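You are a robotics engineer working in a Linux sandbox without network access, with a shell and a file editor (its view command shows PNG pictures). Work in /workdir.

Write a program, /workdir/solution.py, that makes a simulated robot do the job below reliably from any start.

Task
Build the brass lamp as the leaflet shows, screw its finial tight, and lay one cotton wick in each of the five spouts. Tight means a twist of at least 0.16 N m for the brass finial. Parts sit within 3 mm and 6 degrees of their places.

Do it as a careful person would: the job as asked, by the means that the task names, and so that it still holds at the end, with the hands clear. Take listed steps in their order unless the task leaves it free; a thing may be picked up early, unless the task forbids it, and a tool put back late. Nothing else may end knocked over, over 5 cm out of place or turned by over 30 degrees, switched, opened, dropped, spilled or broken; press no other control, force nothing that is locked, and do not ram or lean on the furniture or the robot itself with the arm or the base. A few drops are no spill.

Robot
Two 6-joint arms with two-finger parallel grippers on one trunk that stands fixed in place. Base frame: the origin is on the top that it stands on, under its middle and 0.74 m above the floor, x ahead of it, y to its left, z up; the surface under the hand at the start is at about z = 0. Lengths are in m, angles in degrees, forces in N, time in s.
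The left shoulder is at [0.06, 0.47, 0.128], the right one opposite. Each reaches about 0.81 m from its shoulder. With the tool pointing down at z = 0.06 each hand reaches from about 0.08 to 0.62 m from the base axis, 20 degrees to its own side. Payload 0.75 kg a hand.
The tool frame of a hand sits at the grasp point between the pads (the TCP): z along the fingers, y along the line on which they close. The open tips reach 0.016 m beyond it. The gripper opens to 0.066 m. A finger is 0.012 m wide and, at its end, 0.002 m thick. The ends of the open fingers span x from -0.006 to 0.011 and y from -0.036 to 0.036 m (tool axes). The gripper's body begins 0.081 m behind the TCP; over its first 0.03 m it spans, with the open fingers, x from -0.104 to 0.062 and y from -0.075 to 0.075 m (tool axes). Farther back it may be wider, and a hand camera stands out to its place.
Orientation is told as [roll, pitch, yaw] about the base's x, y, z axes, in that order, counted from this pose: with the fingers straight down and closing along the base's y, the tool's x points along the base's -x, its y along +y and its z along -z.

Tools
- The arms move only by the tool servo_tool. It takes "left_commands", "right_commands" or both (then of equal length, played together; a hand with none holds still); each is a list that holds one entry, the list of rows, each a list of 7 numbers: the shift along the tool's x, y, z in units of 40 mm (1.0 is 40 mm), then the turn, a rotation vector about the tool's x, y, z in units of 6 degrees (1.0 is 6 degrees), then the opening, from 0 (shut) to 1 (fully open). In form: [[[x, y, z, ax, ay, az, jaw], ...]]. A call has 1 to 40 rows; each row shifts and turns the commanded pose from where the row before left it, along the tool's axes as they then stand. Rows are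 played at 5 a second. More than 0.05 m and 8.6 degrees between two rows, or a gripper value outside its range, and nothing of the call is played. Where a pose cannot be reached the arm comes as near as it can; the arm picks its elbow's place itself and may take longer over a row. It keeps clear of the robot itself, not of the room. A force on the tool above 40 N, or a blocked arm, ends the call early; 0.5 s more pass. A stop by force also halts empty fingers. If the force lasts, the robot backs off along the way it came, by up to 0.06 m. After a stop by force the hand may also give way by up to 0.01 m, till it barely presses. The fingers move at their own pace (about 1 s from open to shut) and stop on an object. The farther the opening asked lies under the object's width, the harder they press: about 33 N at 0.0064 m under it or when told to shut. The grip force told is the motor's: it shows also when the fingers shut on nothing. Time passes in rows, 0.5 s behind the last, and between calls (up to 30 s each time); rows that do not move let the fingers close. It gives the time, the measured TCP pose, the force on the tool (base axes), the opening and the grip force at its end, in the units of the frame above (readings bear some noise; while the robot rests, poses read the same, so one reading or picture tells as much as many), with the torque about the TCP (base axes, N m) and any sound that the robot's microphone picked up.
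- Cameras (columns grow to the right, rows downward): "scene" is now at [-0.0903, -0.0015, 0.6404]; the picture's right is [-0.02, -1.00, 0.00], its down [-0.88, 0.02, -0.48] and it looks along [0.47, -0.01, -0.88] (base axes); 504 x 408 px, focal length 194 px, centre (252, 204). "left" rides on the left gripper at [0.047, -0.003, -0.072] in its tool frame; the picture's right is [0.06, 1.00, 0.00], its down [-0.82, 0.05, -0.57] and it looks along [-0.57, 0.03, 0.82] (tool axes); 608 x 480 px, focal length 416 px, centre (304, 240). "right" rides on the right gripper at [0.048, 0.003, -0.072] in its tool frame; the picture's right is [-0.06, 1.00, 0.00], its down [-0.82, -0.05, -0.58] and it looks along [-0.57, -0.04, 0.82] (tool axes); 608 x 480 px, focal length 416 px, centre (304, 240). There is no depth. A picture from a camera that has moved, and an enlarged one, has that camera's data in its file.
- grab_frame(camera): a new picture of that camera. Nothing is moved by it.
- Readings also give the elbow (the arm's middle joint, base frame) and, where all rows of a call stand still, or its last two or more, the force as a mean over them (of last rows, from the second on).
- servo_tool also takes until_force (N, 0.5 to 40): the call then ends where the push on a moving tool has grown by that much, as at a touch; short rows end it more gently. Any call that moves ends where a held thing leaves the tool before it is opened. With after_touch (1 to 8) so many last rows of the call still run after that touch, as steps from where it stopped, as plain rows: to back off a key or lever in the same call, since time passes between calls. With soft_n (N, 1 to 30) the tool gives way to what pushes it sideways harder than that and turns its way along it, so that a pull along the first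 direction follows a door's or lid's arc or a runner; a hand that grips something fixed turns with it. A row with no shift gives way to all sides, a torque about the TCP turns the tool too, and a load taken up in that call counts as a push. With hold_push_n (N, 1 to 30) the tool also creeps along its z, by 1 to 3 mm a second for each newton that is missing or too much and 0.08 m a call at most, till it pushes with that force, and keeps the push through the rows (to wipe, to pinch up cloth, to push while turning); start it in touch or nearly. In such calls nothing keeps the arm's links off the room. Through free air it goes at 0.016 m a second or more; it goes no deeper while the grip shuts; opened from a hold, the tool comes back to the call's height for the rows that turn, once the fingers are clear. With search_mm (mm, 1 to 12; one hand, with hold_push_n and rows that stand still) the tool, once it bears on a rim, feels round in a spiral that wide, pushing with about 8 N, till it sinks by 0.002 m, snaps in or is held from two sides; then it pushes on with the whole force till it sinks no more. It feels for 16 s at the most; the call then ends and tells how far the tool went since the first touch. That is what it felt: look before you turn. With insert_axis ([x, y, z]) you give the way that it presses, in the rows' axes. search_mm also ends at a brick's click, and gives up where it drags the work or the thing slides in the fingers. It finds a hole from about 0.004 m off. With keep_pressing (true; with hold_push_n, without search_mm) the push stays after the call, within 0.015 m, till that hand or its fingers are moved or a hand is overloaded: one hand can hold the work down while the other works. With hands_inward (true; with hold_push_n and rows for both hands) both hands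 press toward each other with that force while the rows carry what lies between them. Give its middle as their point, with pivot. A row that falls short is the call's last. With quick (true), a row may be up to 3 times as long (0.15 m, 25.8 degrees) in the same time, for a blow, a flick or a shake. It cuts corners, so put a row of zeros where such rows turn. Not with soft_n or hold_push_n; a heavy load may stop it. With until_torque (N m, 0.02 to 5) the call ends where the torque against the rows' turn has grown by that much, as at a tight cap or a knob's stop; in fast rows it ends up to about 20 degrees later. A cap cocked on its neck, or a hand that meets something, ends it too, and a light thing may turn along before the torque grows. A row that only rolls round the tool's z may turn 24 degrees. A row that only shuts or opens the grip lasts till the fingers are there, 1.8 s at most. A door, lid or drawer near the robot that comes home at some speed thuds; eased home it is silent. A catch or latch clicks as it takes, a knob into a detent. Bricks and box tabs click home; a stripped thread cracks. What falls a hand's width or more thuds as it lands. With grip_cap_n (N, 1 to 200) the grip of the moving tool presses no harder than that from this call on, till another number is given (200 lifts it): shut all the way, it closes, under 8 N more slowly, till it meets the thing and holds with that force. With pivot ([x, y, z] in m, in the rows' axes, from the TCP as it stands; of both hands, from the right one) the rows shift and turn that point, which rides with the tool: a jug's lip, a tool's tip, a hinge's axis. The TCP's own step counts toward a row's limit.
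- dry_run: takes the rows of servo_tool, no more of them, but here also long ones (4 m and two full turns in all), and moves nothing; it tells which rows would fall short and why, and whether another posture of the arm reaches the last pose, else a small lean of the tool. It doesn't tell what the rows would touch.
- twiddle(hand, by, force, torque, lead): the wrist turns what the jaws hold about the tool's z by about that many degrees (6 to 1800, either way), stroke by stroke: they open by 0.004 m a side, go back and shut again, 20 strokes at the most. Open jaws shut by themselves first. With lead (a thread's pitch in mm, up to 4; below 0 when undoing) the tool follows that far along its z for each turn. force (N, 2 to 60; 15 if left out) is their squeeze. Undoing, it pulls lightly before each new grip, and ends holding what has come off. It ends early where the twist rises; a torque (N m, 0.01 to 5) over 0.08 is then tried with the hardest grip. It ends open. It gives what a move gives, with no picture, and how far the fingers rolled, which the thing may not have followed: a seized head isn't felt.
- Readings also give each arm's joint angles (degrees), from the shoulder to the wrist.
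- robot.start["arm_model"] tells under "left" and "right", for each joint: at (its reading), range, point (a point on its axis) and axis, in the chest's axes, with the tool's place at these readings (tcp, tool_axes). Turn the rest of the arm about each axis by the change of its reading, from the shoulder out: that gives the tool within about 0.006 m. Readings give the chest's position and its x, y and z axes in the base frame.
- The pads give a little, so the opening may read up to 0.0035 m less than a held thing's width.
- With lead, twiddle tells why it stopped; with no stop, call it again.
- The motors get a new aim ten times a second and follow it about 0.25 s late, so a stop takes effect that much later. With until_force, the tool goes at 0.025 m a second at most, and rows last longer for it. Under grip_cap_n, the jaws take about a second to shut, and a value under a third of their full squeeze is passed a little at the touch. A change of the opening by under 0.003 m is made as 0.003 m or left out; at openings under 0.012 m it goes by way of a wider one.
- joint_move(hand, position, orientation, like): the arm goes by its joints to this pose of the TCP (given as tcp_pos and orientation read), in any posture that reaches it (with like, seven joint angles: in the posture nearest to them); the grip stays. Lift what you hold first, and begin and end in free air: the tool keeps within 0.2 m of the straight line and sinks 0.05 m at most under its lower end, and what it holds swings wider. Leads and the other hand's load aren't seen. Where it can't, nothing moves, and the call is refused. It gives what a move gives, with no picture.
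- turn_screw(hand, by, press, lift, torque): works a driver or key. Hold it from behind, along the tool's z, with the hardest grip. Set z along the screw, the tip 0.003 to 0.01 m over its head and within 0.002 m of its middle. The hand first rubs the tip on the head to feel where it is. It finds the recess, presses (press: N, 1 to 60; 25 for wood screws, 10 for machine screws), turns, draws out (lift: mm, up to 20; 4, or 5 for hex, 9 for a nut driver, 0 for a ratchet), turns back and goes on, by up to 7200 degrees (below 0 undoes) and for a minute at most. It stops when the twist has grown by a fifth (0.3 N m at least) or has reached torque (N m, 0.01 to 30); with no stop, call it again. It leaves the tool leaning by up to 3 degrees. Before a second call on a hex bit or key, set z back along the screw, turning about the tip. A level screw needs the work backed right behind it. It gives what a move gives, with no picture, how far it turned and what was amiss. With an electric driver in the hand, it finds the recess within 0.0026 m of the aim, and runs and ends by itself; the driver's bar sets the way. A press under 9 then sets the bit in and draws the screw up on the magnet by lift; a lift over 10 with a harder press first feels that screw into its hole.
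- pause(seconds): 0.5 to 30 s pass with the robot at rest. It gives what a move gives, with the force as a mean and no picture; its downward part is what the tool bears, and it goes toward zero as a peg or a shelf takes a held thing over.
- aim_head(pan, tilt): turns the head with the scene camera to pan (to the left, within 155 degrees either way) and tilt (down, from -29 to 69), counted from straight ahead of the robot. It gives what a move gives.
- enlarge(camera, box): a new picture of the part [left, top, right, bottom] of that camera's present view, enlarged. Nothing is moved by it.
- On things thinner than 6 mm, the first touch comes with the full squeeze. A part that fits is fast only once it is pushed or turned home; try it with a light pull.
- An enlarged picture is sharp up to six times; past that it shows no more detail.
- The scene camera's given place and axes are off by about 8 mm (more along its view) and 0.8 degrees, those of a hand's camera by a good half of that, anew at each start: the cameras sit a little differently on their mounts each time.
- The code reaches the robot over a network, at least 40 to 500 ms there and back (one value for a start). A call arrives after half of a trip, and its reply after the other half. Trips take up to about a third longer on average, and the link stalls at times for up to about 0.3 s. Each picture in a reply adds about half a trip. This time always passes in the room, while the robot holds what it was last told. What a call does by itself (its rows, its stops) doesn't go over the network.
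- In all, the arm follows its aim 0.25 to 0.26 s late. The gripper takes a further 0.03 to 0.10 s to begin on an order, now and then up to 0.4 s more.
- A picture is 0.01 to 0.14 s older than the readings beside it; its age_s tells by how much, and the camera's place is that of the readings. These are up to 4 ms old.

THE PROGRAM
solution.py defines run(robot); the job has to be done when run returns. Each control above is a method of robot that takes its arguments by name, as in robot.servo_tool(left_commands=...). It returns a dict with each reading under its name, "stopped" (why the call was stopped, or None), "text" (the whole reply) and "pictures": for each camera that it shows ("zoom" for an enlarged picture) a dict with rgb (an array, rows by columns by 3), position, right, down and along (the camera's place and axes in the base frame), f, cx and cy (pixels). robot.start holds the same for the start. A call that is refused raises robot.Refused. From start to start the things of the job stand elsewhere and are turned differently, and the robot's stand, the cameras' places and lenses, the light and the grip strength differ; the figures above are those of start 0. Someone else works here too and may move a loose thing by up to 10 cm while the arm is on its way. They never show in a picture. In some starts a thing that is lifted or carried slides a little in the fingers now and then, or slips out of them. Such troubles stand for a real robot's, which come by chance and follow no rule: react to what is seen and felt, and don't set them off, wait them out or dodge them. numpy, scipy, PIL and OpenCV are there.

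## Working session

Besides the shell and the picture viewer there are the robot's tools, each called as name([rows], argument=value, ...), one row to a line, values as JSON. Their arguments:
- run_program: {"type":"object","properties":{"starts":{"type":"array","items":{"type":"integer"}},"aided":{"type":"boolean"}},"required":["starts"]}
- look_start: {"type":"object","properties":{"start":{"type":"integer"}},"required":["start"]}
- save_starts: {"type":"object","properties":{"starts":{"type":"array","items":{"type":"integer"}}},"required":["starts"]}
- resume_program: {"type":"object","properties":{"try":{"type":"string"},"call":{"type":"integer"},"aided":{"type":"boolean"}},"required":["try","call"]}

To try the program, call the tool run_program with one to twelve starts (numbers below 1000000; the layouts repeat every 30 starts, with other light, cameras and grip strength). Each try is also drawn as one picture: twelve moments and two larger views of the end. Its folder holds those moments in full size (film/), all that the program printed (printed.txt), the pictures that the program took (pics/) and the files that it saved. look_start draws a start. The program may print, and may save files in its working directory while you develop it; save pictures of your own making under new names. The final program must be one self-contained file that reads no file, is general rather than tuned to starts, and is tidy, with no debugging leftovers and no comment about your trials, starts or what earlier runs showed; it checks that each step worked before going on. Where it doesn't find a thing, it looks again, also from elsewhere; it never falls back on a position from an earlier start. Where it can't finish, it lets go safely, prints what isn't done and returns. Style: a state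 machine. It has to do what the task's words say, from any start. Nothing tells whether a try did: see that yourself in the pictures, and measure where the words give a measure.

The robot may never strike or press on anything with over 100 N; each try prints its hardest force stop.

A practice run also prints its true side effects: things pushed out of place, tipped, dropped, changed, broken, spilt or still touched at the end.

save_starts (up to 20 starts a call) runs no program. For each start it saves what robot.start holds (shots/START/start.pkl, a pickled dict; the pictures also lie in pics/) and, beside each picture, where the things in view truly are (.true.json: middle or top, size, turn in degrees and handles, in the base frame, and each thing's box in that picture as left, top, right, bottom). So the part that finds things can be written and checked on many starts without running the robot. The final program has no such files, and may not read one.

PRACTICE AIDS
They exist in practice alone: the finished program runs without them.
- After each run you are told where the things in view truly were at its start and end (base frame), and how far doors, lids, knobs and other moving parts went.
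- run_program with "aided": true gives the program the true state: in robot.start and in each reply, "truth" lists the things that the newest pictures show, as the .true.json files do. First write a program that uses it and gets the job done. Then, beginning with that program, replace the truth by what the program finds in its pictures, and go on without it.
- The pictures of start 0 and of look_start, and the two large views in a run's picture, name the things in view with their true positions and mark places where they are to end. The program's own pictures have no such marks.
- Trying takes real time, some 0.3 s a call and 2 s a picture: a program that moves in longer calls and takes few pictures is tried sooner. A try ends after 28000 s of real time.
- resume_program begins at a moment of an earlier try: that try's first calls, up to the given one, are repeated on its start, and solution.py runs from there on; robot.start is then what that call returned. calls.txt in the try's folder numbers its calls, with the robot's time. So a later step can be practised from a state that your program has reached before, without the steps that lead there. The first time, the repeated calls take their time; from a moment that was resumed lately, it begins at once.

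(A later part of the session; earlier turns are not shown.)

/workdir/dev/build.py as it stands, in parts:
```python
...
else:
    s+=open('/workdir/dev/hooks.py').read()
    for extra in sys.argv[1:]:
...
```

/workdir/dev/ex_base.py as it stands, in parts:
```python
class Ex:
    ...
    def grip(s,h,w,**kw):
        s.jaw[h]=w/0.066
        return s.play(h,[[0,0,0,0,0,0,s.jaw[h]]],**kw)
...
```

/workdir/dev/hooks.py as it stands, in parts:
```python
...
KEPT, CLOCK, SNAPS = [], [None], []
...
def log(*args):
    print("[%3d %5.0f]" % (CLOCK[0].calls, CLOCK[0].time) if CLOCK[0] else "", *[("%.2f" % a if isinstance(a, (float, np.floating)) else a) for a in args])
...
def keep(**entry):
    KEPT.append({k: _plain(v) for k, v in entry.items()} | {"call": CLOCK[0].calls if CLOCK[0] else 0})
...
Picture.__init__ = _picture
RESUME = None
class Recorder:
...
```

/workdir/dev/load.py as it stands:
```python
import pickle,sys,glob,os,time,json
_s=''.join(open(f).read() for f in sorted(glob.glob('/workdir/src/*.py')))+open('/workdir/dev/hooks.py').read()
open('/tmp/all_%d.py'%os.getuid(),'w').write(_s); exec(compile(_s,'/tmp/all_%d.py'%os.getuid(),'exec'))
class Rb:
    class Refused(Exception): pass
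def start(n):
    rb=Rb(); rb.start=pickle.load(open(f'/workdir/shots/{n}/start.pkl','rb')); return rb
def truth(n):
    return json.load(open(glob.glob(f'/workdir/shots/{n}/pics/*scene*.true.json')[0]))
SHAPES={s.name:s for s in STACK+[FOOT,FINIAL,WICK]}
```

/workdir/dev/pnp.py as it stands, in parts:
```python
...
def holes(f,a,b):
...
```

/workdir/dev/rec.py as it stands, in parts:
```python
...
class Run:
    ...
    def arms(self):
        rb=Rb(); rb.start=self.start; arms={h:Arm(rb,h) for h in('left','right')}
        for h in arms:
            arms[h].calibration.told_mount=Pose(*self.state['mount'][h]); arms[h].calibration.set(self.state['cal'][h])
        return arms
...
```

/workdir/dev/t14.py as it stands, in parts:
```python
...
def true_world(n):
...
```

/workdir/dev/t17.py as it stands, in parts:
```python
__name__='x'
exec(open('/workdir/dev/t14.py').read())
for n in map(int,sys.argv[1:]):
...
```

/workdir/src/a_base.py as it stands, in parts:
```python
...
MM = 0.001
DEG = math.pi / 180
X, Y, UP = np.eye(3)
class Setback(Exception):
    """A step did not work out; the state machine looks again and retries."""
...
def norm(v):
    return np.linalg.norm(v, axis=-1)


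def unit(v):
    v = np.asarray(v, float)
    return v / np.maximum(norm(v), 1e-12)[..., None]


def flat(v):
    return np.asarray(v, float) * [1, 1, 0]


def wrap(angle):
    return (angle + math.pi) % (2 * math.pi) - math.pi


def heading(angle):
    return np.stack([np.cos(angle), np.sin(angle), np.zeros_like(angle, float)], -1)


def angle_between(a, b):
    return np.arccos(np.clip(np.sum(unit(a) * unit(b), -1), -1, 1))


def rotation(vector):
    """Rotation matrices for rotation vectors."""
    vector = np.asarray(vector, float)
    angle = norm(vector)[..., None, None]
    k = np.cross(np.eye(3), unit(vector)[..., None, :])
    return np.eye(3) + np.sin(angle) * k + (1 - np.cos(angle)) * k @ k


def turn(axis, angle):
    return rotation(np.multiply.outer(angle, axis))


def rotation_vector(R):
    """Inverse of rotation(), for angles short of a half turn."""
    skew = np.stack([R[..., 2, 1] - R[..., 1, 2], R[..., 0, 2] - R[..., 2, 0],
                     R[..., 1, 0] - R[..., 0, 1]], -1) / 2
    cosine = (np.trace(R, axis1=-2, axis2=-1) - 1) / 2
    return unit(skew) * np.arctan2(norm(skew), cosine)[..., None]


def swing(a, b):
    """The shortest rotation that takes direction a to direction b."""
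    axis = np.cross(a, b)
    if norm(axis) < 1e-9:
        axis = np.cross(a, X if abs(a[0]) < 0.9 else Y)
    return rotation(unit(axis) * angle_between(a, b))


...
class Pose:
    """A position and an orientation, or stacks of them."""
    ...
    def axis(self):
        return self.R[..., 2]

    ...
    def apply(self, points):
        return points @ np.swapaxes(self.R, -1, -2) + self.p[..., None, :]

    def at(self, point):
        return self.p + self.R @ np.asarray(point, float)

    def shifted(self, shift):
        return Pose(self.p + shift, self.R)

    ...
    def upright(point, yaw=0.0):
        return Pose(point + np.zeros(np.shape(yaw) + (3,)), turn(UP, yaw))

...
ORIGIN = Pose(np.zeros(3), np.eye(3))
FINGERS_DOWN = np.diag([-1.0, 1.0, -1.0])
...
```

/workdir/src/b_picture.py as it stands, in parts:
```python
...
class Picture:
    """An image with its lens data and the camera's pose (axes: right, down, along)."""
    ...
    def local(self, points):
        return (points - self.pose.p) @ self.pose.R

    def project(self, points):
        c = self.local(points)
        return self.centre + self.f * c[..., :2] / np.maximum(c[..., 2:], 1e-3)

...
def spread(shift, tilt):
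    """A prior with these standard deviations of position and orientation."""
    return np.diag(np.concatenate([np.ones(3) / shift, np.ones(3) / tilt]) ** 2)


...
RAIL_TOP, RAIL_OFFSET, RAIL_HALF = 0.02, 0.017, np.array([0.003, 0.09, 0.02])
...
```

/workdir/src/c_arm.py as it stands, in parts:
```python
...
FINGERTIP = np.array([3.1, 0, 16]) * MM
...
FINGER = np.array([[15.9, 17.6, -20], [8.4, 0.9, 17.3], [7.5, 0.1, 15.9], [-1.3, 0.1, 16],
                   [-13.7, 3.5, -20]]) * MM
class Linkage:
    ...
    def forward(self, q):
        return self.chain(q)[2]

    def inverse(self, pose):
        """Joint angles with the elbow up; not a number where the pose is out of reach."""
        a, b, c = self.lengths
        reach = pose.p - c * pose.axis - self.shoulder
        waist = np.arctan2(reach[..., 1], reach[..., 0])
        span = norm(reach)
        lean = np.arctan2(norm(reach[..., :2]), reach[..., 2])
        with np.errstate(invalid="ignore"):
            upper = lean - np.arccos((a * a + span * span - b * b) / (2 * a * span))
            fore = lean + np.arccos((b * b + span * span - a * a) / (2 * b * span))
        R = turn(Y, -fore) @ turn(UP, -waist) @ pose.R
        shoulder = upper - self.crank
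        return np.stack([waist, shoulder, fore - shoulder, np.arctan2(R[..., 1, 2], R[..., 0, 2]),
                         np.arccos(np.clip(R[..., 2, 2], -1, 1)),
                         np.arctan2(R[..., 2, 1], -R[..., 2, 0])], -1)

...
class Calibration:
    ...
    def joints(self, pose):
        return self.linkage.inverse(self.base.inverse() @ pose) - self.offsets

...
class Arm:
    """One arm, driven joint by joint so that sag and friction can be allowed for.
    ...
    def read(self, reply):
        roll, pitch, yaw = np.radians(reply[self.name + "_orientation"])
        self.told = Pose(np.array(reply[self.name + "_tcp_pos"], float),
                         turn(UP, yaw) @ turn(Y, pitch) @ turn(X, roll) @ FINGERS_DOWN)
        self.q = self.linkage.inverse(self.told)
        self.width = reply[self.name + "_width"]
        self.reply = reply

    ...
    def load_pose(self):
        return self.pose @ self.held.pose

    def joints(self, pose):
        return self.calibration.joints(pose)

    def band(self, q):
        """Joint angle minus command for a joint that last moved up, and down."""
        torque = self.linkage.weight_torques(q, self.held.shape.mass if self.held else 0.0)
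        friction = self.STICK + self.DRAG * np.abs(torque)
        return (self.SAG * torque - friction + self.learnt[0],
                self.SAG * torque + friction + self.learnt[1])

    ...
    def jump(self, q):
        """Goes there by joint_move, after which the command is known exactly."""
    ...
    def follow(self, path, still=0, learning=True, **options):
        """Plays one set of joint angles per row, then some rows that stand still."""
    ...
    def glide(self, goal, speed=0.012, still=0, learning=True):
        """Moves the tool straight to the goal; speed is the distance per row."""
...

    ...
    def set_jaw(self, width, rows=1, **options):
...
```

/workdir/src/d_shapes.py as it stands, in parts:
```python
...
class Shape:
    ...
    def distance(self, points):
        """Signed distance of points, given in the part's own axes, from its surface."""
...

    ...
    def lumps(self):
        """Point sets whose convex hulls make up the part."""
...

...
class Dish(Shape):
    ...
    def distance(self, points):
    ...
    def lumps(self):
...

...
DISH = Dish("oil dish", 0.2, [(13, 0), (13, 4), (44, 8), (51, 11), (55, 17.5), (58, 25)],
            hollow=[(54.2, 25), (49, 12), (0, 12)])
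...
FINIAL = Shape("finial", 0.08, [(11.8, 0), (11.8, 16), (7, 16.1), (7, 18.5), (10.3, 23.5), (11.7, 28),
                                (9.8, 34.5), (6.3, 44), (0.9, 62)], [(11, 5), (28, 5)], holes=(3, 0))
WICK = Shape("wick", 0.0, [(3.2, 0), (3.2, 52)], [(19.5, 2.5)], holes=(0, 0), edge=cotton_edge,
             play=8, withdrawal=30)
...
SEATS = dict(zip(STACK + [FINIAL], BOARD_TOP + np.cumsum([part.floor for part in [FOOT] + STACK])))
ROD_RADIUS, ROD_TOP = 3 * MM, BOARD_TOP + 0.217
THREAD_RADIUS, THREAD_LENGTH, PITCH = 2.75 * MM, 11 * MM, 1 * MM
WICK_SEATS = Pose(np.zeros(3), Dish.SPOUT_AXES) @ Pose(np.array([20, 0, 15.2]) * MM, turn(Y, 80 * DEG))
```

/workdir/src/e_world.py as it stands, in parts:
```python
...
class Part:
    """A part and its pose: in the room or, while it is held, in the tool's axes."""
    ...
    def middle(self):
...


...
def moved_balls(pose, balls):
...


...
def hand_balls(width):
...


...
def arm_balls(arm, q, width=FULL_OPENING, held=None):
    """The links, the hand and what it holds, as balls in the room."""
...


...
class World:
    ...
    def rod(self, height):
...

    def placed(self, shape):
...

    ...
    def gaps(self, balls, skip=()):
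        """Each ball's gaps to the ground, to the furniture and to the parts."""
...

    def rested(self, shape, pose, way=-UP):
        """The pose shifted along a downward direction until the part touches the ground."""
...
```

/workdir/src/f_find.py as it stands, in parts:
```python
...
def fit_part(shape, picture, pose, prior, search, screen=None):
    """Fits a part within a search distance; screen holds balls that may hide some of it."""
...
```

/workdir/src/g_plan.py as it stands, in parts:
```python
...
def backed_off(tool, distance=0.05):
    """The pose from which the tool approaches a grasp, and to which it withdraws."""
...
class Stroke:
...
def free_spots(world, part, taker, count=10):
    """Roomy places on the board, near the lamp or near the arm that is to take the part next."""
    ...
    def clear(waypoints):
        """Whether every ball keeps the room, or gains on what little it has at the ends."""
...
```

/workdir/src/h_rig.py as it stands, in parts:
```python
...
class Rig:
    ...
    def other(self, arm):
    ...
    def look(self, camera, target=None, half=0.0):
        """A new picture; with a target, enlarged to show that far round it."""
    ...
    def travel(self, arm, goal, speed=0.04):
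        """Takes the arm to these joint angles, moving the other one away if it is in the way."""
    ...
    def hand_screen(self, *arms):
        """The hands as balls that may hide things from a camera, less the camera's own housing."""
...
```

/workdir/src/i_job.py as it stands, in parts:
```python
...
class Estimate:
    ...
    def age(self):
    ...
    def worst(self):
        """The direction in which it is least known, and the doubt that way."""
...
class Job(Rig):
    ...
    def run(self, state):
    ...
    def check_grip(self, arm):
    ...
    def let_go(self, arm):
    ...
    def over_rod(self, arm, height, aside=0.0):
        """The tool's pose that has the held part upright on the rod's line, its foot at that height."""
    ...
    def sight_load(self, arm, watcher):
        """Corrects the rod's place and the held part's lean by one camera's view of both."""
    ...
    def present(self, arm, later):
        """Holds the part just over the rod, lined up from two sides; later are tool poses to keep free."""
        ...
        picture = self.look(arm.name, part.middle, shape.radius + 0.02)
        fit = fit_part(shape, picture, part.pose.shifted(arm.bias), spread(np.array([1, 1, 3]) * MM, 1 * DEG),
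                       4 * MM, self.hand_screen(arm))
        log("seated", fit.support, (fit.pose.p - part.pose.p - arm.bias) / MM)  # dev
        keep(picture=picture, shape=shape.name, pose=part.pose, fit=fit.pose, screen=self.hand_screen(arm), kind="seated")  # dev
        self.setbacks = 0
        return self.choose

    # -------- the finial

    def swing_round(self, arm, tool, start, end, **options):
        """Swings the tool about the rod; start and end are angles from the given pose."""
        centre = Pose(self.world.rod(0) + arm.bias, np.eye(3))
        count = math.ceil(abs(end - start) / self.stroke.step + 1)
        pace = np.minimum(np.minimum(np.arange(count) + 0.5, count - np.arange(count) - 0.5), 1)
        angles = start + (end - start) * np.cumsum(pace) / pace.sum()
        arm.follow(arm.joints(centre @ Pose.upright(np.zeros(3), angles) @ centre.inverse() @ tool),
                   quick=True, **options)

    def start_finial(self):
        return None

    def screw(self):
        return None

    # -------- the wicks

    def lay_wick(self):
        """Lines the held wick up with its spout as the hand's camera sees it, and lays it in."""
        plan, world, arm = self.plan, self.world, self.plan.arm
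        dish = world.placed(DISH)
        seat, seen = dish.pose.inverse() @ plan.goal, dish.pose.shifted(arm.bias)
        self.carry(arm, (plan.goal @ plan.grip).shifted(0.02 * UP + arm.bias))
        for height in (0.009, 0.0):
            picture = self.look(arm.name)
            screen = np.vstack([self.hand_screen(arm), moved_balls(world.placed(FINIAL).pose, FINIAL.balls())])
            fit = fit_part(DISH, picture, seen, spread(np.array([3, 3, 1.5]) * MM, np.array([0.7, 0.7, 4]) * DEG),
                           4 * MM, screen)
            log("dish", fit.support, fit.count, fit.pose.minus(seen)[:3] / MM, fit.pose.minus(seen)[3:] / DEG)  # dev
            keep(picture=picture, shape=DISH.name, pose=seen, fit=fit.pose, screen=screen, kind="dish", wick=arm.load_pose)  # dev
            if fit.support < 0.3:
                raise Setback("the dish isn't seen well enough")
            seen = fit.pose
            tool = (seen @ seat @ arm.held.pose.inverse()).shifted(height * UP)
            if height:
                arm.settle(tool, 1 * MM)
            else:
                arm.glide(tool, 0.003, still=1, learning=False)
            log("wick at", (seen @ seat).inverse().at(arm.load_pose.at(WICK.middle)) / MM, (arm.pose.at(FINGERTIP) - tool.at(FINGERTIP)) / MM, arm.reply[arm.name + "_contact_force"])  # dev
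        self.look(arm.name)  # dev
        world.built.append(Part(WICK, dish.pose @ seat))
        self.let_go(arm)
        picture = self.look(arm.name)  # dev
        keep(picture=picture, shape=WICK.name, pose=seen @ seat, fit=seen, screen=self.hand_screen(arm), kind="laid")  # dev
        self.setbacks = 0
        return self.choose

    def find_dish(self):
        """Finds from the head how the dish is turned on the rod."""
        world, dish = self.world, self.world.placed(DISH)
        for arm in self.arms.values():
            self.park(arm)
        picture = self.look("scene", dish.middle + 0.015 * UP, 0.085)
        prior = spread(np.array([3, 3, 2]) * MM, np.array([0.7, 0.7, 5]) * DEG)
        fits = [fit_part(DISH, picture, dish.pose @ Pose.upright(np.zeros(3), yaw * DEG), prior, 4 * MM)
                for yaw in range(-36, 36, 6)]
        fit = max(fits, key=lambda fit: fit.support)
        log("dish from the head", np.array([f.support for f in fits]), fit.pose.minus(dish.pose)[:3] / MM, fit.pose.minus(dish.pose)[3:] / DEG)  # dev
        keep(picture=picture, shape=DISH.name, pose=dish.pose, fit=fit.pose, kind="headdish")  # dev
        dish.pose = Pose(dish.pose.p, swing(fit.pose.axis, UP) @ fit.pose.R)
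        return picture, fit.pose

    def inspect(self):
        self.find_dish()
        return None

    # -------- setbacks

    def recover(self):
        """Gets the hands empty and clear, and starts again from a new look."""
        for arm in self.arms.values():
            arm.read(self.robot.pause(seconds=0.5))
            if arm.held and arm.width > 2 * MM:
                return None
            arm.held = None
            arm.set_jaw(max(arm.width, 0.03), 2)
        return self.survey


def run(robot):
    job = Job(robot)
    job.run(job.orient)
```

```bash
cd /workdir && python - <<'E'
import re
s=open('src/i_job.py').read()
a=s.index("    # -------- the finial"); b=s.index("    # -------- the wicks")
new='''    # -------- the finial

    def about_rod(self, arm, tool, angles):
        centre = Pose(self.world.rod(0) + arm.bias, np.eye(3))
        return centre @ Pose.upright(np.zeros(3), angles) @ centre.inverse() @ tool

    def swing_round(self, arm, tool, start, end, step=None, **options):
        """Swings the tool about the rod; start and end are angles from the given pose."""
        count = math.ceil(abs(end - start) / (step or self.stroke.step) + 1)
        pace = np.minimum(np.minimum(np.arange(count) + 0.5, count - np.arange(count) - 0.5), 1)
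        angles = start + (end - start) * np.cumsum(pace) / pace.sum()
        arm.follow(arm.joints(self.about_rod(arm, tool, angles)), quick=True, **options)

    def start_finial(self):
        """Sets the finial on the rod's tip and turns it till the thread holds it."""
        world, arm, half = self.world, self.plan.arm, self.stroke.half
        sweep = self.about_rod(arm, self.plan.goal @ self.plan.grip, np.linspace(-half, half, 9))
        self.present(arm, [sweep[k] for k in range(9)])
        where = lambda: (arm.load_pose.p - world.rod(ROD_TOP) - arm.bias) / MM  # dev
        tell = lambda text: log("  ", text, where(), arm.reply[arm.name + "_contact_force"], arm.reply[arm.name + "_moment"], "w %.1f" % (arm.width / MM), true_of(arm.reply, "finial"), true_of(arm.reply, "foot"))  # dev
        for aside in self.SEARCH * 0.6:
            pressed = self.over_rod(arm, ROD_TOP - 4 * MM, aside * self.offset.worst()[0])
            arm.glide(pressed, 0.003, still=1, learning=False)
            tell("pressed")  # dev
            self.offset.age()  # dev
            self.sight_load(arm, self.other(arm))  # dev
            self.swing_round(arm, pressed, 0, half, learning=False)
            tell("turned back")  # dev
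            self.look(self.other(arm).name, world.rod(ROD_TOP), 0.025)  # dev
            self.swing_round(arm, pressed, half, -half, learning=False)
            tell("turned on")  # dev
            self.look(self.other(arm).name, world.rod(ROD_TOP), 0.025)  # dev
            seated = arm.load_pose
            arm.glide(arm.pose.shifted(4 * MM * UP), 0.002, still=1, learning=False)
            tell("pulled")  # dev
            self.look(self.other(arm).name, world.rod(ROD_TOP), 0.025)  # dev
            self.check_grip(arm)
            if arm.load_pose.p[2] < seated.p[2] + 1.8 * MM:
                break
            hover = pressed.shifted((4 * MM + self.HOVER) * UP)
            self.swing_round(arm, hover, -half, 0, still=1)
            self.offset.age()
            self.sight_load(arm, self.other(arm))
        else:
            raise Setback("the finial doesn't take the thread")
        arm.glide(seated @ arm.held.pose.inverse(), 0.003, learning=False)
        world.built.append(Part(FINIAL, Pose.upright(world.rod(ROD_TOP - PITCH))))
        self.let_go(arm)
        tell = lambda text: log("  ", text, true_of(arm.reply, "finial"), true_of(arm.reply, "foot"))  # dev
        self.look(self.other(arm).name, world.rod(ROD_TOP), 0.025)  # dev
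        tell("let go")  # dev
        self.setbacks = 0
        return self.choose

    def sight_finial(self, arm):
        """Corrects the rod's place and the finial's height by this hand's view of the finial."""
        finial = self.world.placed(FINIAL)
        picture = self.look(arm.name, finial.middle + arm.bias, 0.04)
        pose = finial.pose.shifted(arm.bias)
        fit = fit_part(FINIAL, picture, pose, spread(np.array([1.5, 1.5, 0.7]) * MM, 0.3 * DEG), 3 * MM,
                       self.hand_screen(arm))
        log("  finial seen", fit.support, fit.count, (fit.pose.p - pose.p) / MM, "z %.1f" % (finial.pose.p[2] / MM), arm.bias / MM)  # dev
        keep(picture=picture, shape=FINIAL.name, pose=pose, fit=fit.pose, screen=self.hand_screen(arm), kind="finial")  # dev
        if fit.support < 0.3:
            raise Setback("the finial isn't on the rod")
        arm.bias = arm.bias + 0.7 * flat(fit.pose.p - pose.p)

    def screw(self):
        """Turns the finial down, stroke by stroke, till it is tight."""
        world, stroke = self.world, self.stroke
        arm, half, finial = stroke.arm, stroke.half, world.placed(FINIAL)
        opening = arm.jaw = 2 * FINIAL.radius + FINIAL.play
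        tool = self.about_rod(arm, stroke.tool(finial.pose.p + arm.bias), -half)
        self.travel(arm, arm.joints(backed_off(tool, FINIAL.withdrawal)))
        arm.glide(tool, still=1)
        turned = 0
        while turned < 15 * 2 * math.pi:
            self.sight_finial(arm)
            self.swing_round(arm, stroke.tool(finial.pose.p + arm.bias), -half, half, still=1)
            tool = stroke.tool(finial.pose.p + arm.bias)
            arm.set_jaw(0.0)
            tell = lambda text: log("  ", text, (arm.pose.at(FINGERTIP) - world.rod(0) - arm.bias) / MM, arm.reply[arm.name + "_contact_force"], arm.reply[arm.name + "_moment"], "w %.1f" % (arm.width / MM), true_of(arm.reply, "finial"), true_of(arm.reply, "foot"))  # dev
            tell("closed")  # dev
            try:
                self.swing_round(arm, tool, half, -half, learning=False, until_torque=0.25)
            except Stopped as stop:
                tell("stopped " + str(stop))  # dev
                log(arm.reply["text"])  # dev
                arm.read(self.robot.pause(seconds=0.5))
                tell("paused")  # dev
                arm.set_jaw(opening, 2)
                tell("opened")  # dev
                arm.jump(arm.q)
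                if turned > 8.5 * 2 * math.pi:
                    break
                now = wrap(math.atan2(*arm.pose.R[1::-1, 1]) - math.atan2(*tool.R[1::-1, 1]))
                self.swing_round(arm, tool, now, -half, still=1)
                turned += half - now + 0.2
                continue
            tell("turned %.0f" % (turned / DEG))  # dev
            turned += 2 * half
            finial.pose = Pose.upright(world.rod(max(finial.pose.p[2] - PITCH * half / math.pi, SEATS[FINIAL])))
            arm.set_jaw(opening, 2)
        arm.glide(backed_off(arm.pose, FINIAL.withdrawal), 0.015)
        self.tight = True
        if world.placed(DISH):  # dev
            self.find_dish()
        return self.choose

'''
s=s[:a]+new+s[b:]
a=s.index("    def recover(self):"); b=s.index("def run(robot)")
new='''    def recover(self):
        """Gets the hands empty and clear, and starts again from a new look."""
        for arm in self.arms.values():
            arm.read(self.robot.pause(seconds=0.5))
            if arm.held and arm.width < 2 * MM:
                arm.held = None
            if not arm.tracked:
                arm.jump(arm.q)
            if arm.held:
                return self.put_back
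            if arm.width < 0.025:
                arm.set_jaw(0.025, 2)
            self.draw_back(arm)
        return self.survey

    def draw_back(self, arm):
        """Takes the empty hand out from among the things."""
        if self.world and self.world.gaps(arm_balls(arm, arm.q, arm.width)).min() < 0.015:
            arm.glide(backed_off(arm.pose, 0.04), 0.015)

    def put_back(self):
        """Takes the held part off the rod and back to where it came from."""
        plan, world, arm = self.plan, self.world, self.plan.arm
        foot = arm.load_pose.p
        if norm(flat(foot - world.rod(0))) < 0.015 and foot[2] < ROD_TOP + 0.02:
            arm.glide(arm.pose.shifted((ROD_TOP + 0.02 - foot[2]) * UP), 0.006)
        plan.goal = plan.part.pose
        if norm(arm.load_pose.p - plan.goal.p) < 0.05:
            arm.glide(plan.goal @ plan.grip, 0.005, learning=False)
            self.let_go(arm)
        else:
            arm.held.pose = plan.grip.inverse()
            self.travel(arm, arm.joints((plan.goal @ plan.grip).shifted(0.04 * UP)), 0.03)
            return self.put_back
        return self.survey


'''
s=s[:a]+new+s[b:]
open('src/i_job.py','w').write(s)
h=open('dev/hooks.py').read()
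if 'def true_of' not in h:
    h=h.replace("RESUME = None","""def true_of(reply, name):
    return [(t["centre"], t["yaw"], t["tilt"], t["foot_top_z"][1]) for t in reply.get("truth") or [] if name in t["name"]]
RESUME = None""",1)
    open('dev/hooks.py','w').write(h)
E
python - <<'E'
import pickle
for n in (0,11,4,13,1,18,2,7):
    s=pickle.load(open(f'/workdir/shots/{n}/start.pkl','rb')); print(n,s['left_tcp_pos'],s.keys() if n==0 else '')
E
grep -n "truth" -r dev/*.py | head -20
```

```text
0 [0.3329, 0.1214, 0.266] dict_keys(['stopped', 'text', 'time', 'left_tcp_pos', 'left_orientation', 'left_contact_force', 'left_moment', 'left_width', 'left_grip_force', 'left_joint angles', 'left_elbow', 'right_tcp_pos', 'right_orientation', 'right_contact_force', 'right_moment', 'right_width', 'right_grip_force', 'right_joint angles', 'right_elbow', 'chest position', 'chest axes', 'head pan, tilt', 'pictures', 'arm_model'])
11 [0.3274, 0.1365, 0.2701] 
4 [0.3966, 0.3427, 0.2322] 
13 [0.3112, 0.1697, 0.2319] 
1 [0.301, 0.1869, 0.2719] 
18 [0.3957, 0.4697, 0.2048] 
2 [0.3619, 0.2102, 0.2317] 
7 [0.3594, 0.2148, 0.2315] 
dev/ex1.py:4:        c=lambda n: np.array(e.truth(n)[0]["centre"])
dev/ex2.py:13:        foot=np.array(e.truth("foot")[0]["centre"])
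dev/ex_base.py:31:        s.log.append(dict(tag=tag,cam=cam,pic=pic,truth=r.get("truth"),state={k:v for k,v in s.r.items() if k not in("pictures","truth","text","arm_model")}))
dev/ex_base.py:51:    def truth(s,name,r=None):
dev/ex_base.py:52:        return [t for t in (r or s.robot.start)["truth"] if name in t["name"]]
dev/hooks.py:22:    if isinstance(v, dict): return ("@dict", [(freeze(k, memo), freeze(x, memo)) for k, x in v.items() if not (isinstance(k, str) and k in ("pictures", "truth"))])
dev/hooks.py:45:    return [(t["centre"], t["yaw"], t["tilt"], t["foot_top_z"][1]) for t in reply.get("truth") or [] if name in t["name"]]
dev/load.py:8:def truth(n):
dev/pnp.py:36:def solve(pic,truth,bc,draw=False,init=None):
dev/pnp.py:38:    HP=np.array([[t['centre'][0],t['centre'][1],z] for t in truth for k,z in TOPS.items() if k in t['name'] and t['tilt']==0 and t['foot_top_z'][0]>0.011]).reshape(-1,3)
dev/pnp.py:67:    foot=[t for t in st['truth'] if 'foot' in t['name']][0]['centre']; bc=[foot[0]-0.025,foot[1]]
dev/pnp.py:71:            o=solve(l['pic'],l['truth'],bc); sd=np.sqrt(np.diag(o['C'])); o.update(i=i,cam=l['cam'],state=l['state'],pic={k:v for k,v in l['pic'].items() if k!='rgb'},tag=l['tag']); O.append(o)
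dev/prof.py:23:    t=[t for t in st['truth'] if name in t['name']][0]; o=np.array([*t['centre'][:2],0.012]); c,R=cam(L[i]); d=unit((o-c)*[1,1,0])
dev/t12.py:7:    LL=pickle.load(open(f'../runs/007_start{n}/log.pkl','rb')); T=truth(n)['things']
dev/t13.py:4:    LL=pickle.load(open(f'../runs/007_start{n}/log.pkl','rb')); t=[t for t in truth(n)['things'] if 'finial' in t['name']][0]; rb=start(n); print(t)
dev/t14.py:3:    T=truth(n)['things']; b=[t for t in T if 'board' in t['name']]; f=[t for t in T if 'foot' in t['name']][0]['centre']
dev/t6.py:9:    foot=[t for t in L[-1]['start']['truth'] if 'foot' in t['name']][0]['centre']; board=Pose.upright([foot[0]-0.025,foot[1],0])
dev/t7.py:3:L=pickle.load(open('../runs/006_start0/log.pkl','rb')); rb=start(0); T=truth(0)['things']
dev/t9.py:4:    foot=[t for t in truth(n)['things'] if 'foot' in t['name']][0]['centre']; board=Pose.upright([foot[0]-0.025,foot[1],0])
```

```bash
cd /workdir && cat dev/t14.py | head -30; python - <<'E'
import pickle
d=pickle.load(open('/workdir/runs/014_start4/rec.pkl','rb'))
for n,a,r in d['record'][-3:]:
    print(n,{k:v for k,v in a.items() if 'commands' not in k}); print(r['text']); print({k:(v if k!='pictures' else {c:{kk:vv for kk,vv in p.items()} for c,p in v.items()}) for k,v in r.items() if k!='text'})
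d=pickle.load(open('/workdir/runs/012_start0/rec.pkl','rb'))
for n,a,r in d['record']:
    if isinstance(r,dict) and r.get('stopped'): print(r['stopped'],'|',r['text'])
E
```

```text
exec(open('/workdir/dev/load.py').read())
def true_world(n):
    T=truth(n)['things']; b=[t for t in T if 'board' in t['name']]; f=[t for t in T if 'foot' in t['name']][0]['centre']
    W=World(Pose.upright([*(b[0]['centre'][:2] if b else (f[0]-.025,f[1])),0.])); W.rails=np.array([-0.085,-0.175,0])
    W.foot=Part(FOOT,Pose.upright([f[0],f[1],0.012]))
    for t in T:
        s=[s for s in SEATS if s.name in t['name']]
        if s:
            s=s[0]; tilt=t['tilt']*DEG; yaw=t['yaw']*DEG-math.pi/2
            if s is LARGE_COLLAR and tilt>0.1: yaw=math.pi
            R=turn(UP,yaw)@turn(Y,tilt); W.loose.append(Part(s,W.rested(s,Pose(np.array(t['centre'])-R@s.middle,R))))
    for k in range(5): W.loose.append(Part(WICK,Pose.along(W.board.at([-0.085-0.026,-0.105-0.035*k,0.0232]),X)))
    return W
if __name__=='__main__':
  for n in map(int,sys.argv[1:]):
    W=true_world(n); rb=start(n); arms=[Arm(rb,h) for h in('left','right')]; print('start',n,W.foot.pose.p)
    t0=time.time(); print('  cal',[len(plan_calibration(W,a)) for a in arms],time.time()-t0)
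    for s in STACK+[FINIAL]:
        part=[p for p in W.loose if p.shape is s]
        if part:
          part=part[0]; t0=time.time()
          for pl in (plan_threading,plan_standing,plan_laying)[s is FINIAL:]:
            P=pl(W,arms,part)
            if P: break
          if P: print('  %-13s %-14s %-5s cost %.1f tilt %3.0f slide %3.0f'%(s.name,pl.__name__,P.arm.name,P.cost,angle_between(P.grip.axis,-UP)/DEG,(P.goal.p[2]-SEATS[s])/MM),np.round(np.degrees(P.arm.joints(part.pose@P.grip))),np.round(np.degrees(P.arm.joints(P.goal@P.grip))),'%.1fs'%(time.time()-t0))
          else: print('  ',s.name,'NONE')
          W.loose.remove(part)
        W.built.append(Part(s,Pose.upright(W.rod(SEATS[s]))))
servo_tool {}
time: 320.1
left_tcp_pos: [0.2803, 0.087, 0.2737]
left_orientation: [2.6, -35.1, 7.5]
left_contact_force: [2.4, -9.9, 1.6]
left_moment: [0.16, -0.02, 0.1]
left_width: 0.0228
left_grip_force: 19.9
left_joint angles: [75.1, 12.3, 0.0, 72.2, -35.1, 92.8, 80.8]
left_elbow: [0.0911, 0.352, 0.408]
right_tcp_pos: [0.3371, 0.0071, 0.256]
right_orientation: [4.0, -53.9, 125.2]
right_contact_force: [-1.6, -2.9, 0.1]
right_moment: [0.01, -0.01, -0.04]
right_width: 0.0659
right_grip_force: 0.0
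right_joint angles: [42.8, 35.3, 0.0, 47.9, 53.9, 91.8, -80.1]
right_elbow: [0.2228, -0.319, 0.3379]
left joints allow a turn about the tool's z of: [250.0, -90.0]
chest position: [-0.0, -0.0001, 0.128]
chest axes: [[1.0, 0.0, 0.0], [0.0, 1.0, 0.0], [0.0, 0.0, 1.0]]
head pan, tilt: [2.1, 59.4]
{'stopped': None, 'time': 320.1, 'left_tcp_pos': [0.2803, 0.087, 0.2737], 'left_orientation': [2.6, -35.1, 7.5], 'left_contact_force': [2.4, -9.9, 1.6], 'left_moment': [0.16, -0.02, 0.1], 'left_width': 0.0228, 'left_grip_force': 19.9, 'left_joint angles': [75.1, 12.3, 0.0, 72.2, -35.1, 92.8, 80.8], 'left_elbow': [0.0911, 0.352, 0.408], 'right_tcp_pos': [0.3371, 0.0071, 0.256], 'right_orientation': [4.0, -53.9, 125.2], 'right_contact_force': [-1.6, -2.9, 0.1], 'right_moment': [0.01, -0.01, -0.04], 'right_width': 0.0659, 'right_grip_force': 0.0, 'right_joint angles': [42.8, 35.3, 0.0, 47.9, 53.9, 91.8, -80.1], 'right_elbow': [0.2228, -0.319, 0.3379], "left joints allow a turn about the tool's z of": [250.0, -90.0], 'chest position': [-0.0, -0.0001, 0.128], 'chest axes': [[1.0, 0.0, 0.0], [0.0, 1.0, 0.0], [0.0, 0.0, 1.0]], 'head pan, tilt': [2.1, 59.4], 'pictures': {}}
enlarge {'camera': 'right', 'box': [179, 69, 434, 271]}
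2.38 times; it has an f, cx and cy of its own
{'stopped': None, '2.38 times; it has an f, cx and cy of its own': '', 'pictures': {'zoom': {'position': array([ 0.3889, -0.0615,  0.2592]), 'right': array([-0.8016, -0.5912,  0.0888]), 'down': array([0.0595, 0.0688, 0.9959]), 'along': array([-0.5948,  0.8036, -0.0199]), 'f': 988.5, 'cx': 298.1, 'cy': 406.3, 'age_s': 0.042}}}
enlarge {'camera': 'left', 'box': [65, 0, 581, 407]}
1.18 times; it has an f, cx and cy of its own
{'stopped': None, '1.18 times; it has an f, cx and cy of its own': '', 'pictures': {'zoom': {'position': array([0.2022, 0.0707, 0.3046]), 'right': array([-0.2046,  0.9789,  0.0018]), 'down': array([0.3305, 0.0674, 0.9414]), 'along': array([ 0.9214,  0.1932, -0.3372]), 'f': 490.2, 'cx': 281.6, 'cy': 282.8, 'age_s': 0.039}}}
```

```bash
cd /workdir && cat > dev/mock.py <<'E'
"""Offline stand-in for the robot: exact kinematics, crude pictures, simple gripping. mock.py [fault=..] N ..."""
exec(open('/workdir/dev/t14.py').read().split("if __name__")[0])
BOX=lambda lo,hi: np.array([[x,y,z] for x in(lo[0],hi[0]) for y in(lo[1],hi[1]) for z in(lo[2],hi[2])])
class Mock:
    class Refused(Exception): pass
    def __init__(s,n,faults=()):
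        s.start=start(n).start; s.W=true_world(n); s.time=0; s.faults=faults; s.rng=np.random.default_rng(n); s.tight=False
        s.arms={h:Arm(s,h) for h in('left','right')}; s.lens={c:Picture(d) for c,d in s.start['pictures'].items()}
        for a in s.arms.values(): a.cmd=a.linkage.forward(a.command); a.w=0.066; a.part=None; a.rel=None
        s.depth=None; s.picks=0; s.sounds=[]
        for sh in SEATS:
            if not any(p.shape is sh for p in s.W.loose):
                spots,_=free_spots(s.W,Part(sh,ORIGIN),None); s.W.loose.append(Part(sh,Pose.upright(spots[-1]))); print('  (mock put',sh.name,')')
    def parts(s): return s.W.loose+s.W.built+[a.part for a in s.arms.values() if a.part]
    def reply(s,stopped=None):
        r=dict(stopped=stopped,text='',time=s.time,pictures={})
        for h,a in s.arms.items():
            T=a.linkage.forward(a.q); R=T.R@FINGERS_DOWN
            r[h+'_tcp_pos']=T.p.round(4).tolist(); r[h+'_orientation']=np.degrees([math.atan2(R[2,1],R[2,2]),-math.asin(R[2,0]),math.atan2(R[1,0],R[0,0])]).round(1).tolist()
            r[h+'_width']=a.w; r[h+'_grip_force']=25. if a.part else 0.; r[h+'_contact_force']=[0,0,0]; r[h+'_moment']=[0,0,0]
        return r
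    def go(s,a):
        c=a.linkage.inverse(a.cmd); assert np.isfinite(c).all(),'out of reach'
        lo,hi=a.band(c); a.q=np.clip(a.q,c+lo,c+hi); W=s.W
        if not a.part: return
        T=a.linkage.forward(a.q); p=a.part; new=T@a.rel; sh=p.shape; off=norm(flat(new.p-W.rod(0))); floor=None; stop=None
        if sh is FINIAL and (s.depth is not None or off<1.5*MM and new.p[2]<ROD_TOP):
            d=rotation_vector(new.R@p.pose.R.T)[2]; s.depth=(s.depth or 0)-d/2/math.pi*PITCH
            if s.depth>ROD_TOP-SEATS[FINIAL]: s.depth=ROD_TOP-SEATS[FINIAL]; s.tight=True; stop='the torque rose'
            floor=ROD_TOP-max(s.depth,0)
            if s.depth<=0.1*MM and new.p[2]>ROD_TOP or s.depth<0: s.depth=None; floor=max(ROD_TOP,new.p[2])
            a.q=a.linkage.inverse(T.shifted((floor-new.p[2])*UP))
        elif sh is not WICK and 1.2*MM<off<sh.profile[0,0] and p.pose.p[2]>ROD_TOP-1*MM>new.p[2]-1*MM:
            a.q=a.linkage.inverse(T.shifted((ROD_TOP-new.p[2])*UP))
        p.pose=a.linkage.forward(a.q)@a.rel
        return stop
    def release(s,a):
        p,W=a.part,s.W; a.part=None; off=norm(flat(p.pose.p-W.rod(0))); up=lambda z:Pose(W.rod(z),swing(p.pose.axis,UP*np.sign(p.pose.axis[2]))@p.pose.R)
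        if p.shape is FINIAL and s.depth is not None: p.pose=up(ROD_TOP-s.depth); W.built.append(p)
        elif p.shape is WICK and W.placed(DISH) and norm(flat(p.middle-W.rod(0)))<0.07:
            W.built.append(p); seats=W.placed(DISH).pose@WICK_SEATS; k=np.argmin(norm(seats.at(WICK.middle)-p.middle)); print('  (mock wick miss',(p.middle-seats[k].at(WICK.middle))/MM,')')
        elif p.shape is not WICK and abs(p.pose.axis[2])>0.9 and norm(flat(p.middle-W.rod(0)))<3*MM and p.middle[2]-p.shape.height/2<ROD_TOP:
            p.pose=Pose(W.rod(SEATS[p.shape]),p.pose.R if p.pose.axis[2]>0 else p.pose.R@turn(X,math.pi)); p.pose=up(SEATS[p.shape]); W.built.append(p)
        else:
            if norm(flat(p.middle-W.rod(0)))<0.09: p.pose=p.pose.shifted(flat(free_spots(W,p,None)[0][0]-p.middle))
            tilt=angle_between(p.pose.axis,UP); rests=np.concatenate([p.shape.rests,math.pi-p.shape.rests]) if p.shape.reversible else p.shape.rests
            t=rests[np.argmin(abs(rests-tilt))]; ax=math.cos(t)*UP+math.sin(t)*unit(flat(p.pose.axis)+1e-9); R=swing(p.pose.axis,ax)@p.pose.R
            p.pose=W.rested(p.shape,Pose(p.middle-R@p.shape.middle,R)); W.loose.append(p)
    def jaw(s,a,w):
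        if a.part:
            if w>a.w: s.release(a); a.w=w
            return
        T=a.linkage.forward(a.q)
        if w<a.w:
            ys=np.arange(-a.w/2,a.w/2,0.25*MM)
            for p in s.W.loose+[b for b in s.W.built if b.shape in(FINIAL,WICK)]:
                ins=np.array([p.shape.distance(p.pose.inverse().apply(T.apply(np.array([3.1*MM,0,z*MM])+np.outer(ys,Y))))<=0 for z in(15,13,11,9,7)]).any(0)
                if ins.sum()>3 and np.ptp(ys[ins])>w:
                    a.w=np.ptp(ys[ins])-0.3*MM; a.part=p; (s.W.loose if p in s.W.loose else s.W.built).remove(p)
                    p.pose=p.pose.shifted(-(ys[ins].max()+ys[ins].min())/2*flat(T.R[:,1])); a.rel=T.inverse()@p.pose; s.picks+=1; s.rows=0; return
        a.w=w
    def servo_tool(s,left_commands=None,right_commands=None,quick=False,**o):
        a=s.arms['left' if left_commands else 'right']; rows=np.array((left_commands or right_commands)[0]); s.time+=0.7
        assert 1<=len(rows)<=40 and np.isfinite(rows).all()
        for r in rows:
            assert norm(r[:3])*0.04<0.05*(3 if quick else 1) and norm(r[3:6])*6<8.6*(3 if quick else 1) and 0<=r[6]<=1
            a.cmd=a.cmd@Pose(r[:3]*0.04,rotation(r[3:6]*6*DEG)); stop=s.go(a); s.jaw(a,r[6]*0.066); s.time+=0.2
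            if a.part:
                s.rows+=1
                if ('drop%d'%s.picks) in s.faults and s.rows==14: s.release(a); a.w=0; print('  (mock drop)'); return s.reply('the held thing left the tool')
            T=a.linkage.forward(a.q); gap=s.W.gaps(moved_balls(T,hand_balls(a.w))).min(-1)
            if gap.min()<-2.5*MM: print('  (mock touch',a.name,gap/MM,')')
            if stop and 'until_torque' in o: a.cmd=T; return s.reply(stop)
        return s.reply()
    def joint_move(s,hand,position,orientation,like):
        a=s.arms[hand]; r,p,y=np.radians(orientation); a.cmd=Pose(np.array(position),turn(UP,y)@turn(Y,p)@turn(X,r)@FINGERS_DOWN); s.go(a); s.time+=1.5; return s.reply()
    def pause(s,seconds): s.time+=seconds; return s.reply()
    def aim_head(s,pan,tilt): return s.reply()
    def grab_frame(s,camera): return s.enlarge(camera,None)
    def enlarge(s,camera,box):
        L=s.lens[camera]; a=s.arms.get(camera); pose=a.linkage.forward(a.q)@a.calibration.told_mount if a else L.told
        b=box or [0,0,*L.size]; k=L.size[0]/(b[2]-b[0]); size=(L.size[0],int(round((b[3]-b[1])*k))); c=(L.centre+0.5-b[:2])*k
        d=dict(rgb=np.zeros((size[1]*2,size[0]*2,3),np.uint8),position=pose.p,right=pose.R[:,0],down=pose.R[:,1],along=pose.R[:,2],f=L.f*k*2,cx=c[0]*2,cy=c[1]*2)
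        pic=Picture(d); im=np.zeros_like(d['rgb']); im[:]=(215,205,175); W=s.W
        def fill(pts,col):
            if pic.local(pts)[:,2].min()>0.004: cv2.fillConvexPoly(im,cv2.convexHull(np.int32(np.clip(pic.project(pts),-2e4,2e4)*8)),col,shift=3)
        for x in np.arange(-0.14,0.139,0.04):
            for y in np.arange(-0.29,0.289,0.058): fill(W.board.apply(BOX((max(x-1e-3,-.1392),max(y-1e-3,-.2892),0.001),(min(x+.04,.1392),min(y+.058,.2892),0.011))),(125,62,50))
        for x in(-1,1): fill(W.board.apply(W.rails+x*RAIL_OFFSET*X+BOX((-.003,-.09,.012),(.003,.09,.02))),(70,40,30))
        items=[]; T=W.foot.pose
        for p in [W.foot]+s.parts():
            for i,l in enumerate(p.shape.lumps()):
                g=1-0.12*(i%2); pts=p.pose.apply(l); items.append((pts,(235,232,220) if p.shape is WICK else (200*g,160*g,60*g)))
            if p.shape is not WICK and p is not W.foot:
                for z,r,sg in((0,p.shape.holes[0],-1),(p.shape.floor,p.shape.holes[1],1)):
                    if r and sg*(p.pose.inverse().at(pose.p)[2]-z)>0: items.append((p.pose.apply(r*heading(np.arange(16)*math.pi/8)+z*UP),(40,30,12),-0.02 if p not in W.built else 0))
        top=max([0.044]+[p.pose.p[2]+p.shape.floor for p in W.built if p.shape is not WICK])
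        for z in np.arange(top,ROD_TOP-1e-4,0.002):
            if not any(p.shape is not WICK and p.shape.distance(p.pose.inverse().at(W.rod(z+0.001)))<=0 for p in s.parts()):
                r=THREAD_RADIUS if z>ROD_TOP-THREAD_LENGTH else ROD_RADIUS; ring=r*heading(np.arange(16)*math.pi/8)
                items.append((np.vstack([ring+W.rod(z),ring+W.rod(min(z+.002,ROD_TOP))]),(130,100,35),-0.03))
        for b in s.arms.values():
            for side in(-1,1):
                f=np.vstack([FINGER,FINGER[[0,4]]*[1,0,1]+[0,.012,0]]); items.append((b.linkage.forward(b.q).apply((f+[0,b.w/2,0])*[1,side,1]),(25,25,28),-0.008))
        for it in sorted(items,key=lambda it:-norm(it[0].mean(0)-pose.p)-(it[2] if len(it)>2 else 0)): fill(it[0],it[1])
        d.update(rgb=cv2.resize(im,size,interpolation=cv2.INTER_AREA),f=L.f*k,cx=c[0],cy=c[1]); s.last=d['rgb']; s.time+=0.2
        if os.environ.get('PICS'): cv2.imwrite('/tmp/mock/%03d.png'%CLOCK[0].calls,d['rgb'][...,::-1])
        return dict(stopped=None,text='',pictures={'zoom' if box else camera:d})
if __name__=='__main__':
    os.makedirs('/tmp/mock',exist_ok=True); os.chdir('/tmp/mock')
    for extra in [a for a in sys.argv[1:] if a.endswith('.py')]: exec(open('/workdir/'+extra).read())
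    for n in [int(a) for a in sys.argv[1:] if a.isdigit()]:
        m=Mock(n,sys.argv[1:]); t0=time.time(); KEPT.clear(); SNAPS.clear(); run(m)
        print('RESULT',n,'built',len(m.W.built),'tight',m.tight,'loose',[p.shape.name for p in m.W.loose],'time %.0f cpu %.0f calls %d'%(m.time,time.time()-t0,CLOCK[0].calls),flush=True)
E
OMP_NUM_THREADS=1 PICS=1 timeout 550 python dev/mock.py 0 > /tmp/m0.txt 2>&1; tail -60 /tmp/m0.txt
```

```text
[249   421] foot again 1.00 60 [ 0.02  0.   -0.11]
[249   421]    foot [225.6  -22.01  27.16] 0.85 0.00
[249   421]    finial [79.82  6.06 23.92] 90.38 0.92
[249   421]    wick [ 115.43 -196.32   23.2 ] 90.00 0.00
[249   421]    wick [ 115.76 -161.47   23.2 ] 90.00 0.00
[249   421]    wick [ 115.71 -126.55   23.2 ] 90.00 0.00
[249   421]    wick [ 115.56 -231.24   23.2 ] 90.00 0.00
[249   421]    wick [ 115.6 -266.1   23.2] 90.00 0.00
[249   421] STATE calibrate_arms
[249   421] STATE choose
[249   421] plan finial set_down right 5.96 tilt 110.00 goal [  29.6  -179.2  -194.04] [ 80.  18. 108.  23.  39. 151.] [ 58.  17. 109.  -8.  72. -20.]
[249   421] STATE pick
Setback: the right arm finds no free way
[249   421] STATE recover
[251   422] STATE survey
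[254   422] foot again 1.00 60 [ 0.03 -0.   -0.1 ]
[254   422]    foot [225.65 -22.01  27.06] 0.90 0.00
[254   422]    finial [79.82  6.06 23.92] 90.38 0.92
[254   422]    wick [ 115.43 -196.32   23.2 ] 90.00 0.00
[254   422]    wick [ 115.76 -161.47   23.2 ] 90.00 0.00
[254   422]    wick [ 115.71 -126.55   23.2 ] 90.00 0.00
[254   422]    wick [ 115.56 -231.24   23.2 ] 90.00 0.00
[254   422]    wick [ 115.6 -266.1   23.2] 90.00 0.00
[254   422] STATE calibrate_arms
[254   422] STATE choose
[254   422] plan finial set_down right 5.95 tilt 110.00 goal [  29.57 -179.2  -194.04] [ 80.  18. 108.  23.  39. 151.] [ 58.  17. 109.  -8.  72. -20.]
[254   422] STATE pick
Setback: the right arm finds no free way
[254   422] STATE recover
[256   424] STATE survey
[259   424] foot again 1.00 60 [ 0.03  0.   -0.09]
[259   424]    foot [225.69 -22.01  26.96] 0.94 0.00
[259   424]    finial [79.82  6.06 23.92] 90.38 0.92
[259   424]    wick [ 115.43 -196.32   23.2 ] 90.00 0.00
[259   424]    wick [ 115.76 -161.47   23.2 ] 90.00 0.00
[259   424]    wick [ 115.71 -126.55   23.2 ] 90.00 0.00
[259   424]    wick [ 115.56 -231.24   23.2 ] 90.00 0.00
[259   424]    wick [ 115.6 -266.1   23.2] 90.00 0.00
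[259   424] STATE calibrate_arms
[259   424] STATE choose
[259   424] plan finial set_down right 5.95 tilt 110.00 goal [  29.54 -179.2  -194.04] [ 80.  18. 108.  23.  39. 151.] [ 58.  17. 109.  -8.  72. -20.]
[259   424] STATE pick
Setback: the right arm finds no free way
[259   424] STATE recover
[261   426] STATE survey
[264   426] foot again 1.00 60 [ 0.03  0.   -0.09]
[264   426]    foot [225.73 -22.01  26.87] 0.97 0.00
[264   426]    finial [79.82  6.06 23.92] 90.38 0.92
[264   426]    wick [ 115.43 -196.32   23.2 ] 90.00 0.00
[264   426]    wick [ 115.76 -161.47   23.2 ] 90.00 0.00
[264   426]    wick [ 115.71 -126.55   23.2 ] 90.00 0.00
[264   426]    wick [ 115.56 -231.24   23.2 ] 90.00 0.00
[264   426]    wick [ 115.6 -266.1   23.2] 90.00 0.00
[264   426] STATE calibrate_arms
[264   426] STATE choose
[264   426] plan finial set_down right 5.95 tilt 110.00 goal [  29.51 -179.2  -194.04] [ 80.  18. 108.  23.  39. 151.] [ 58.  17. 109.  -8.  72. -20.]
[264   426] STATE pick
Setback: the right arm finds no free way
[264   426] STATE end
RESULT 0 built 8 tight False loose ['finial', 'wick', 'wick', 'wick', 'wick', 'wick'] time 426 cpu 188 calls 264
```

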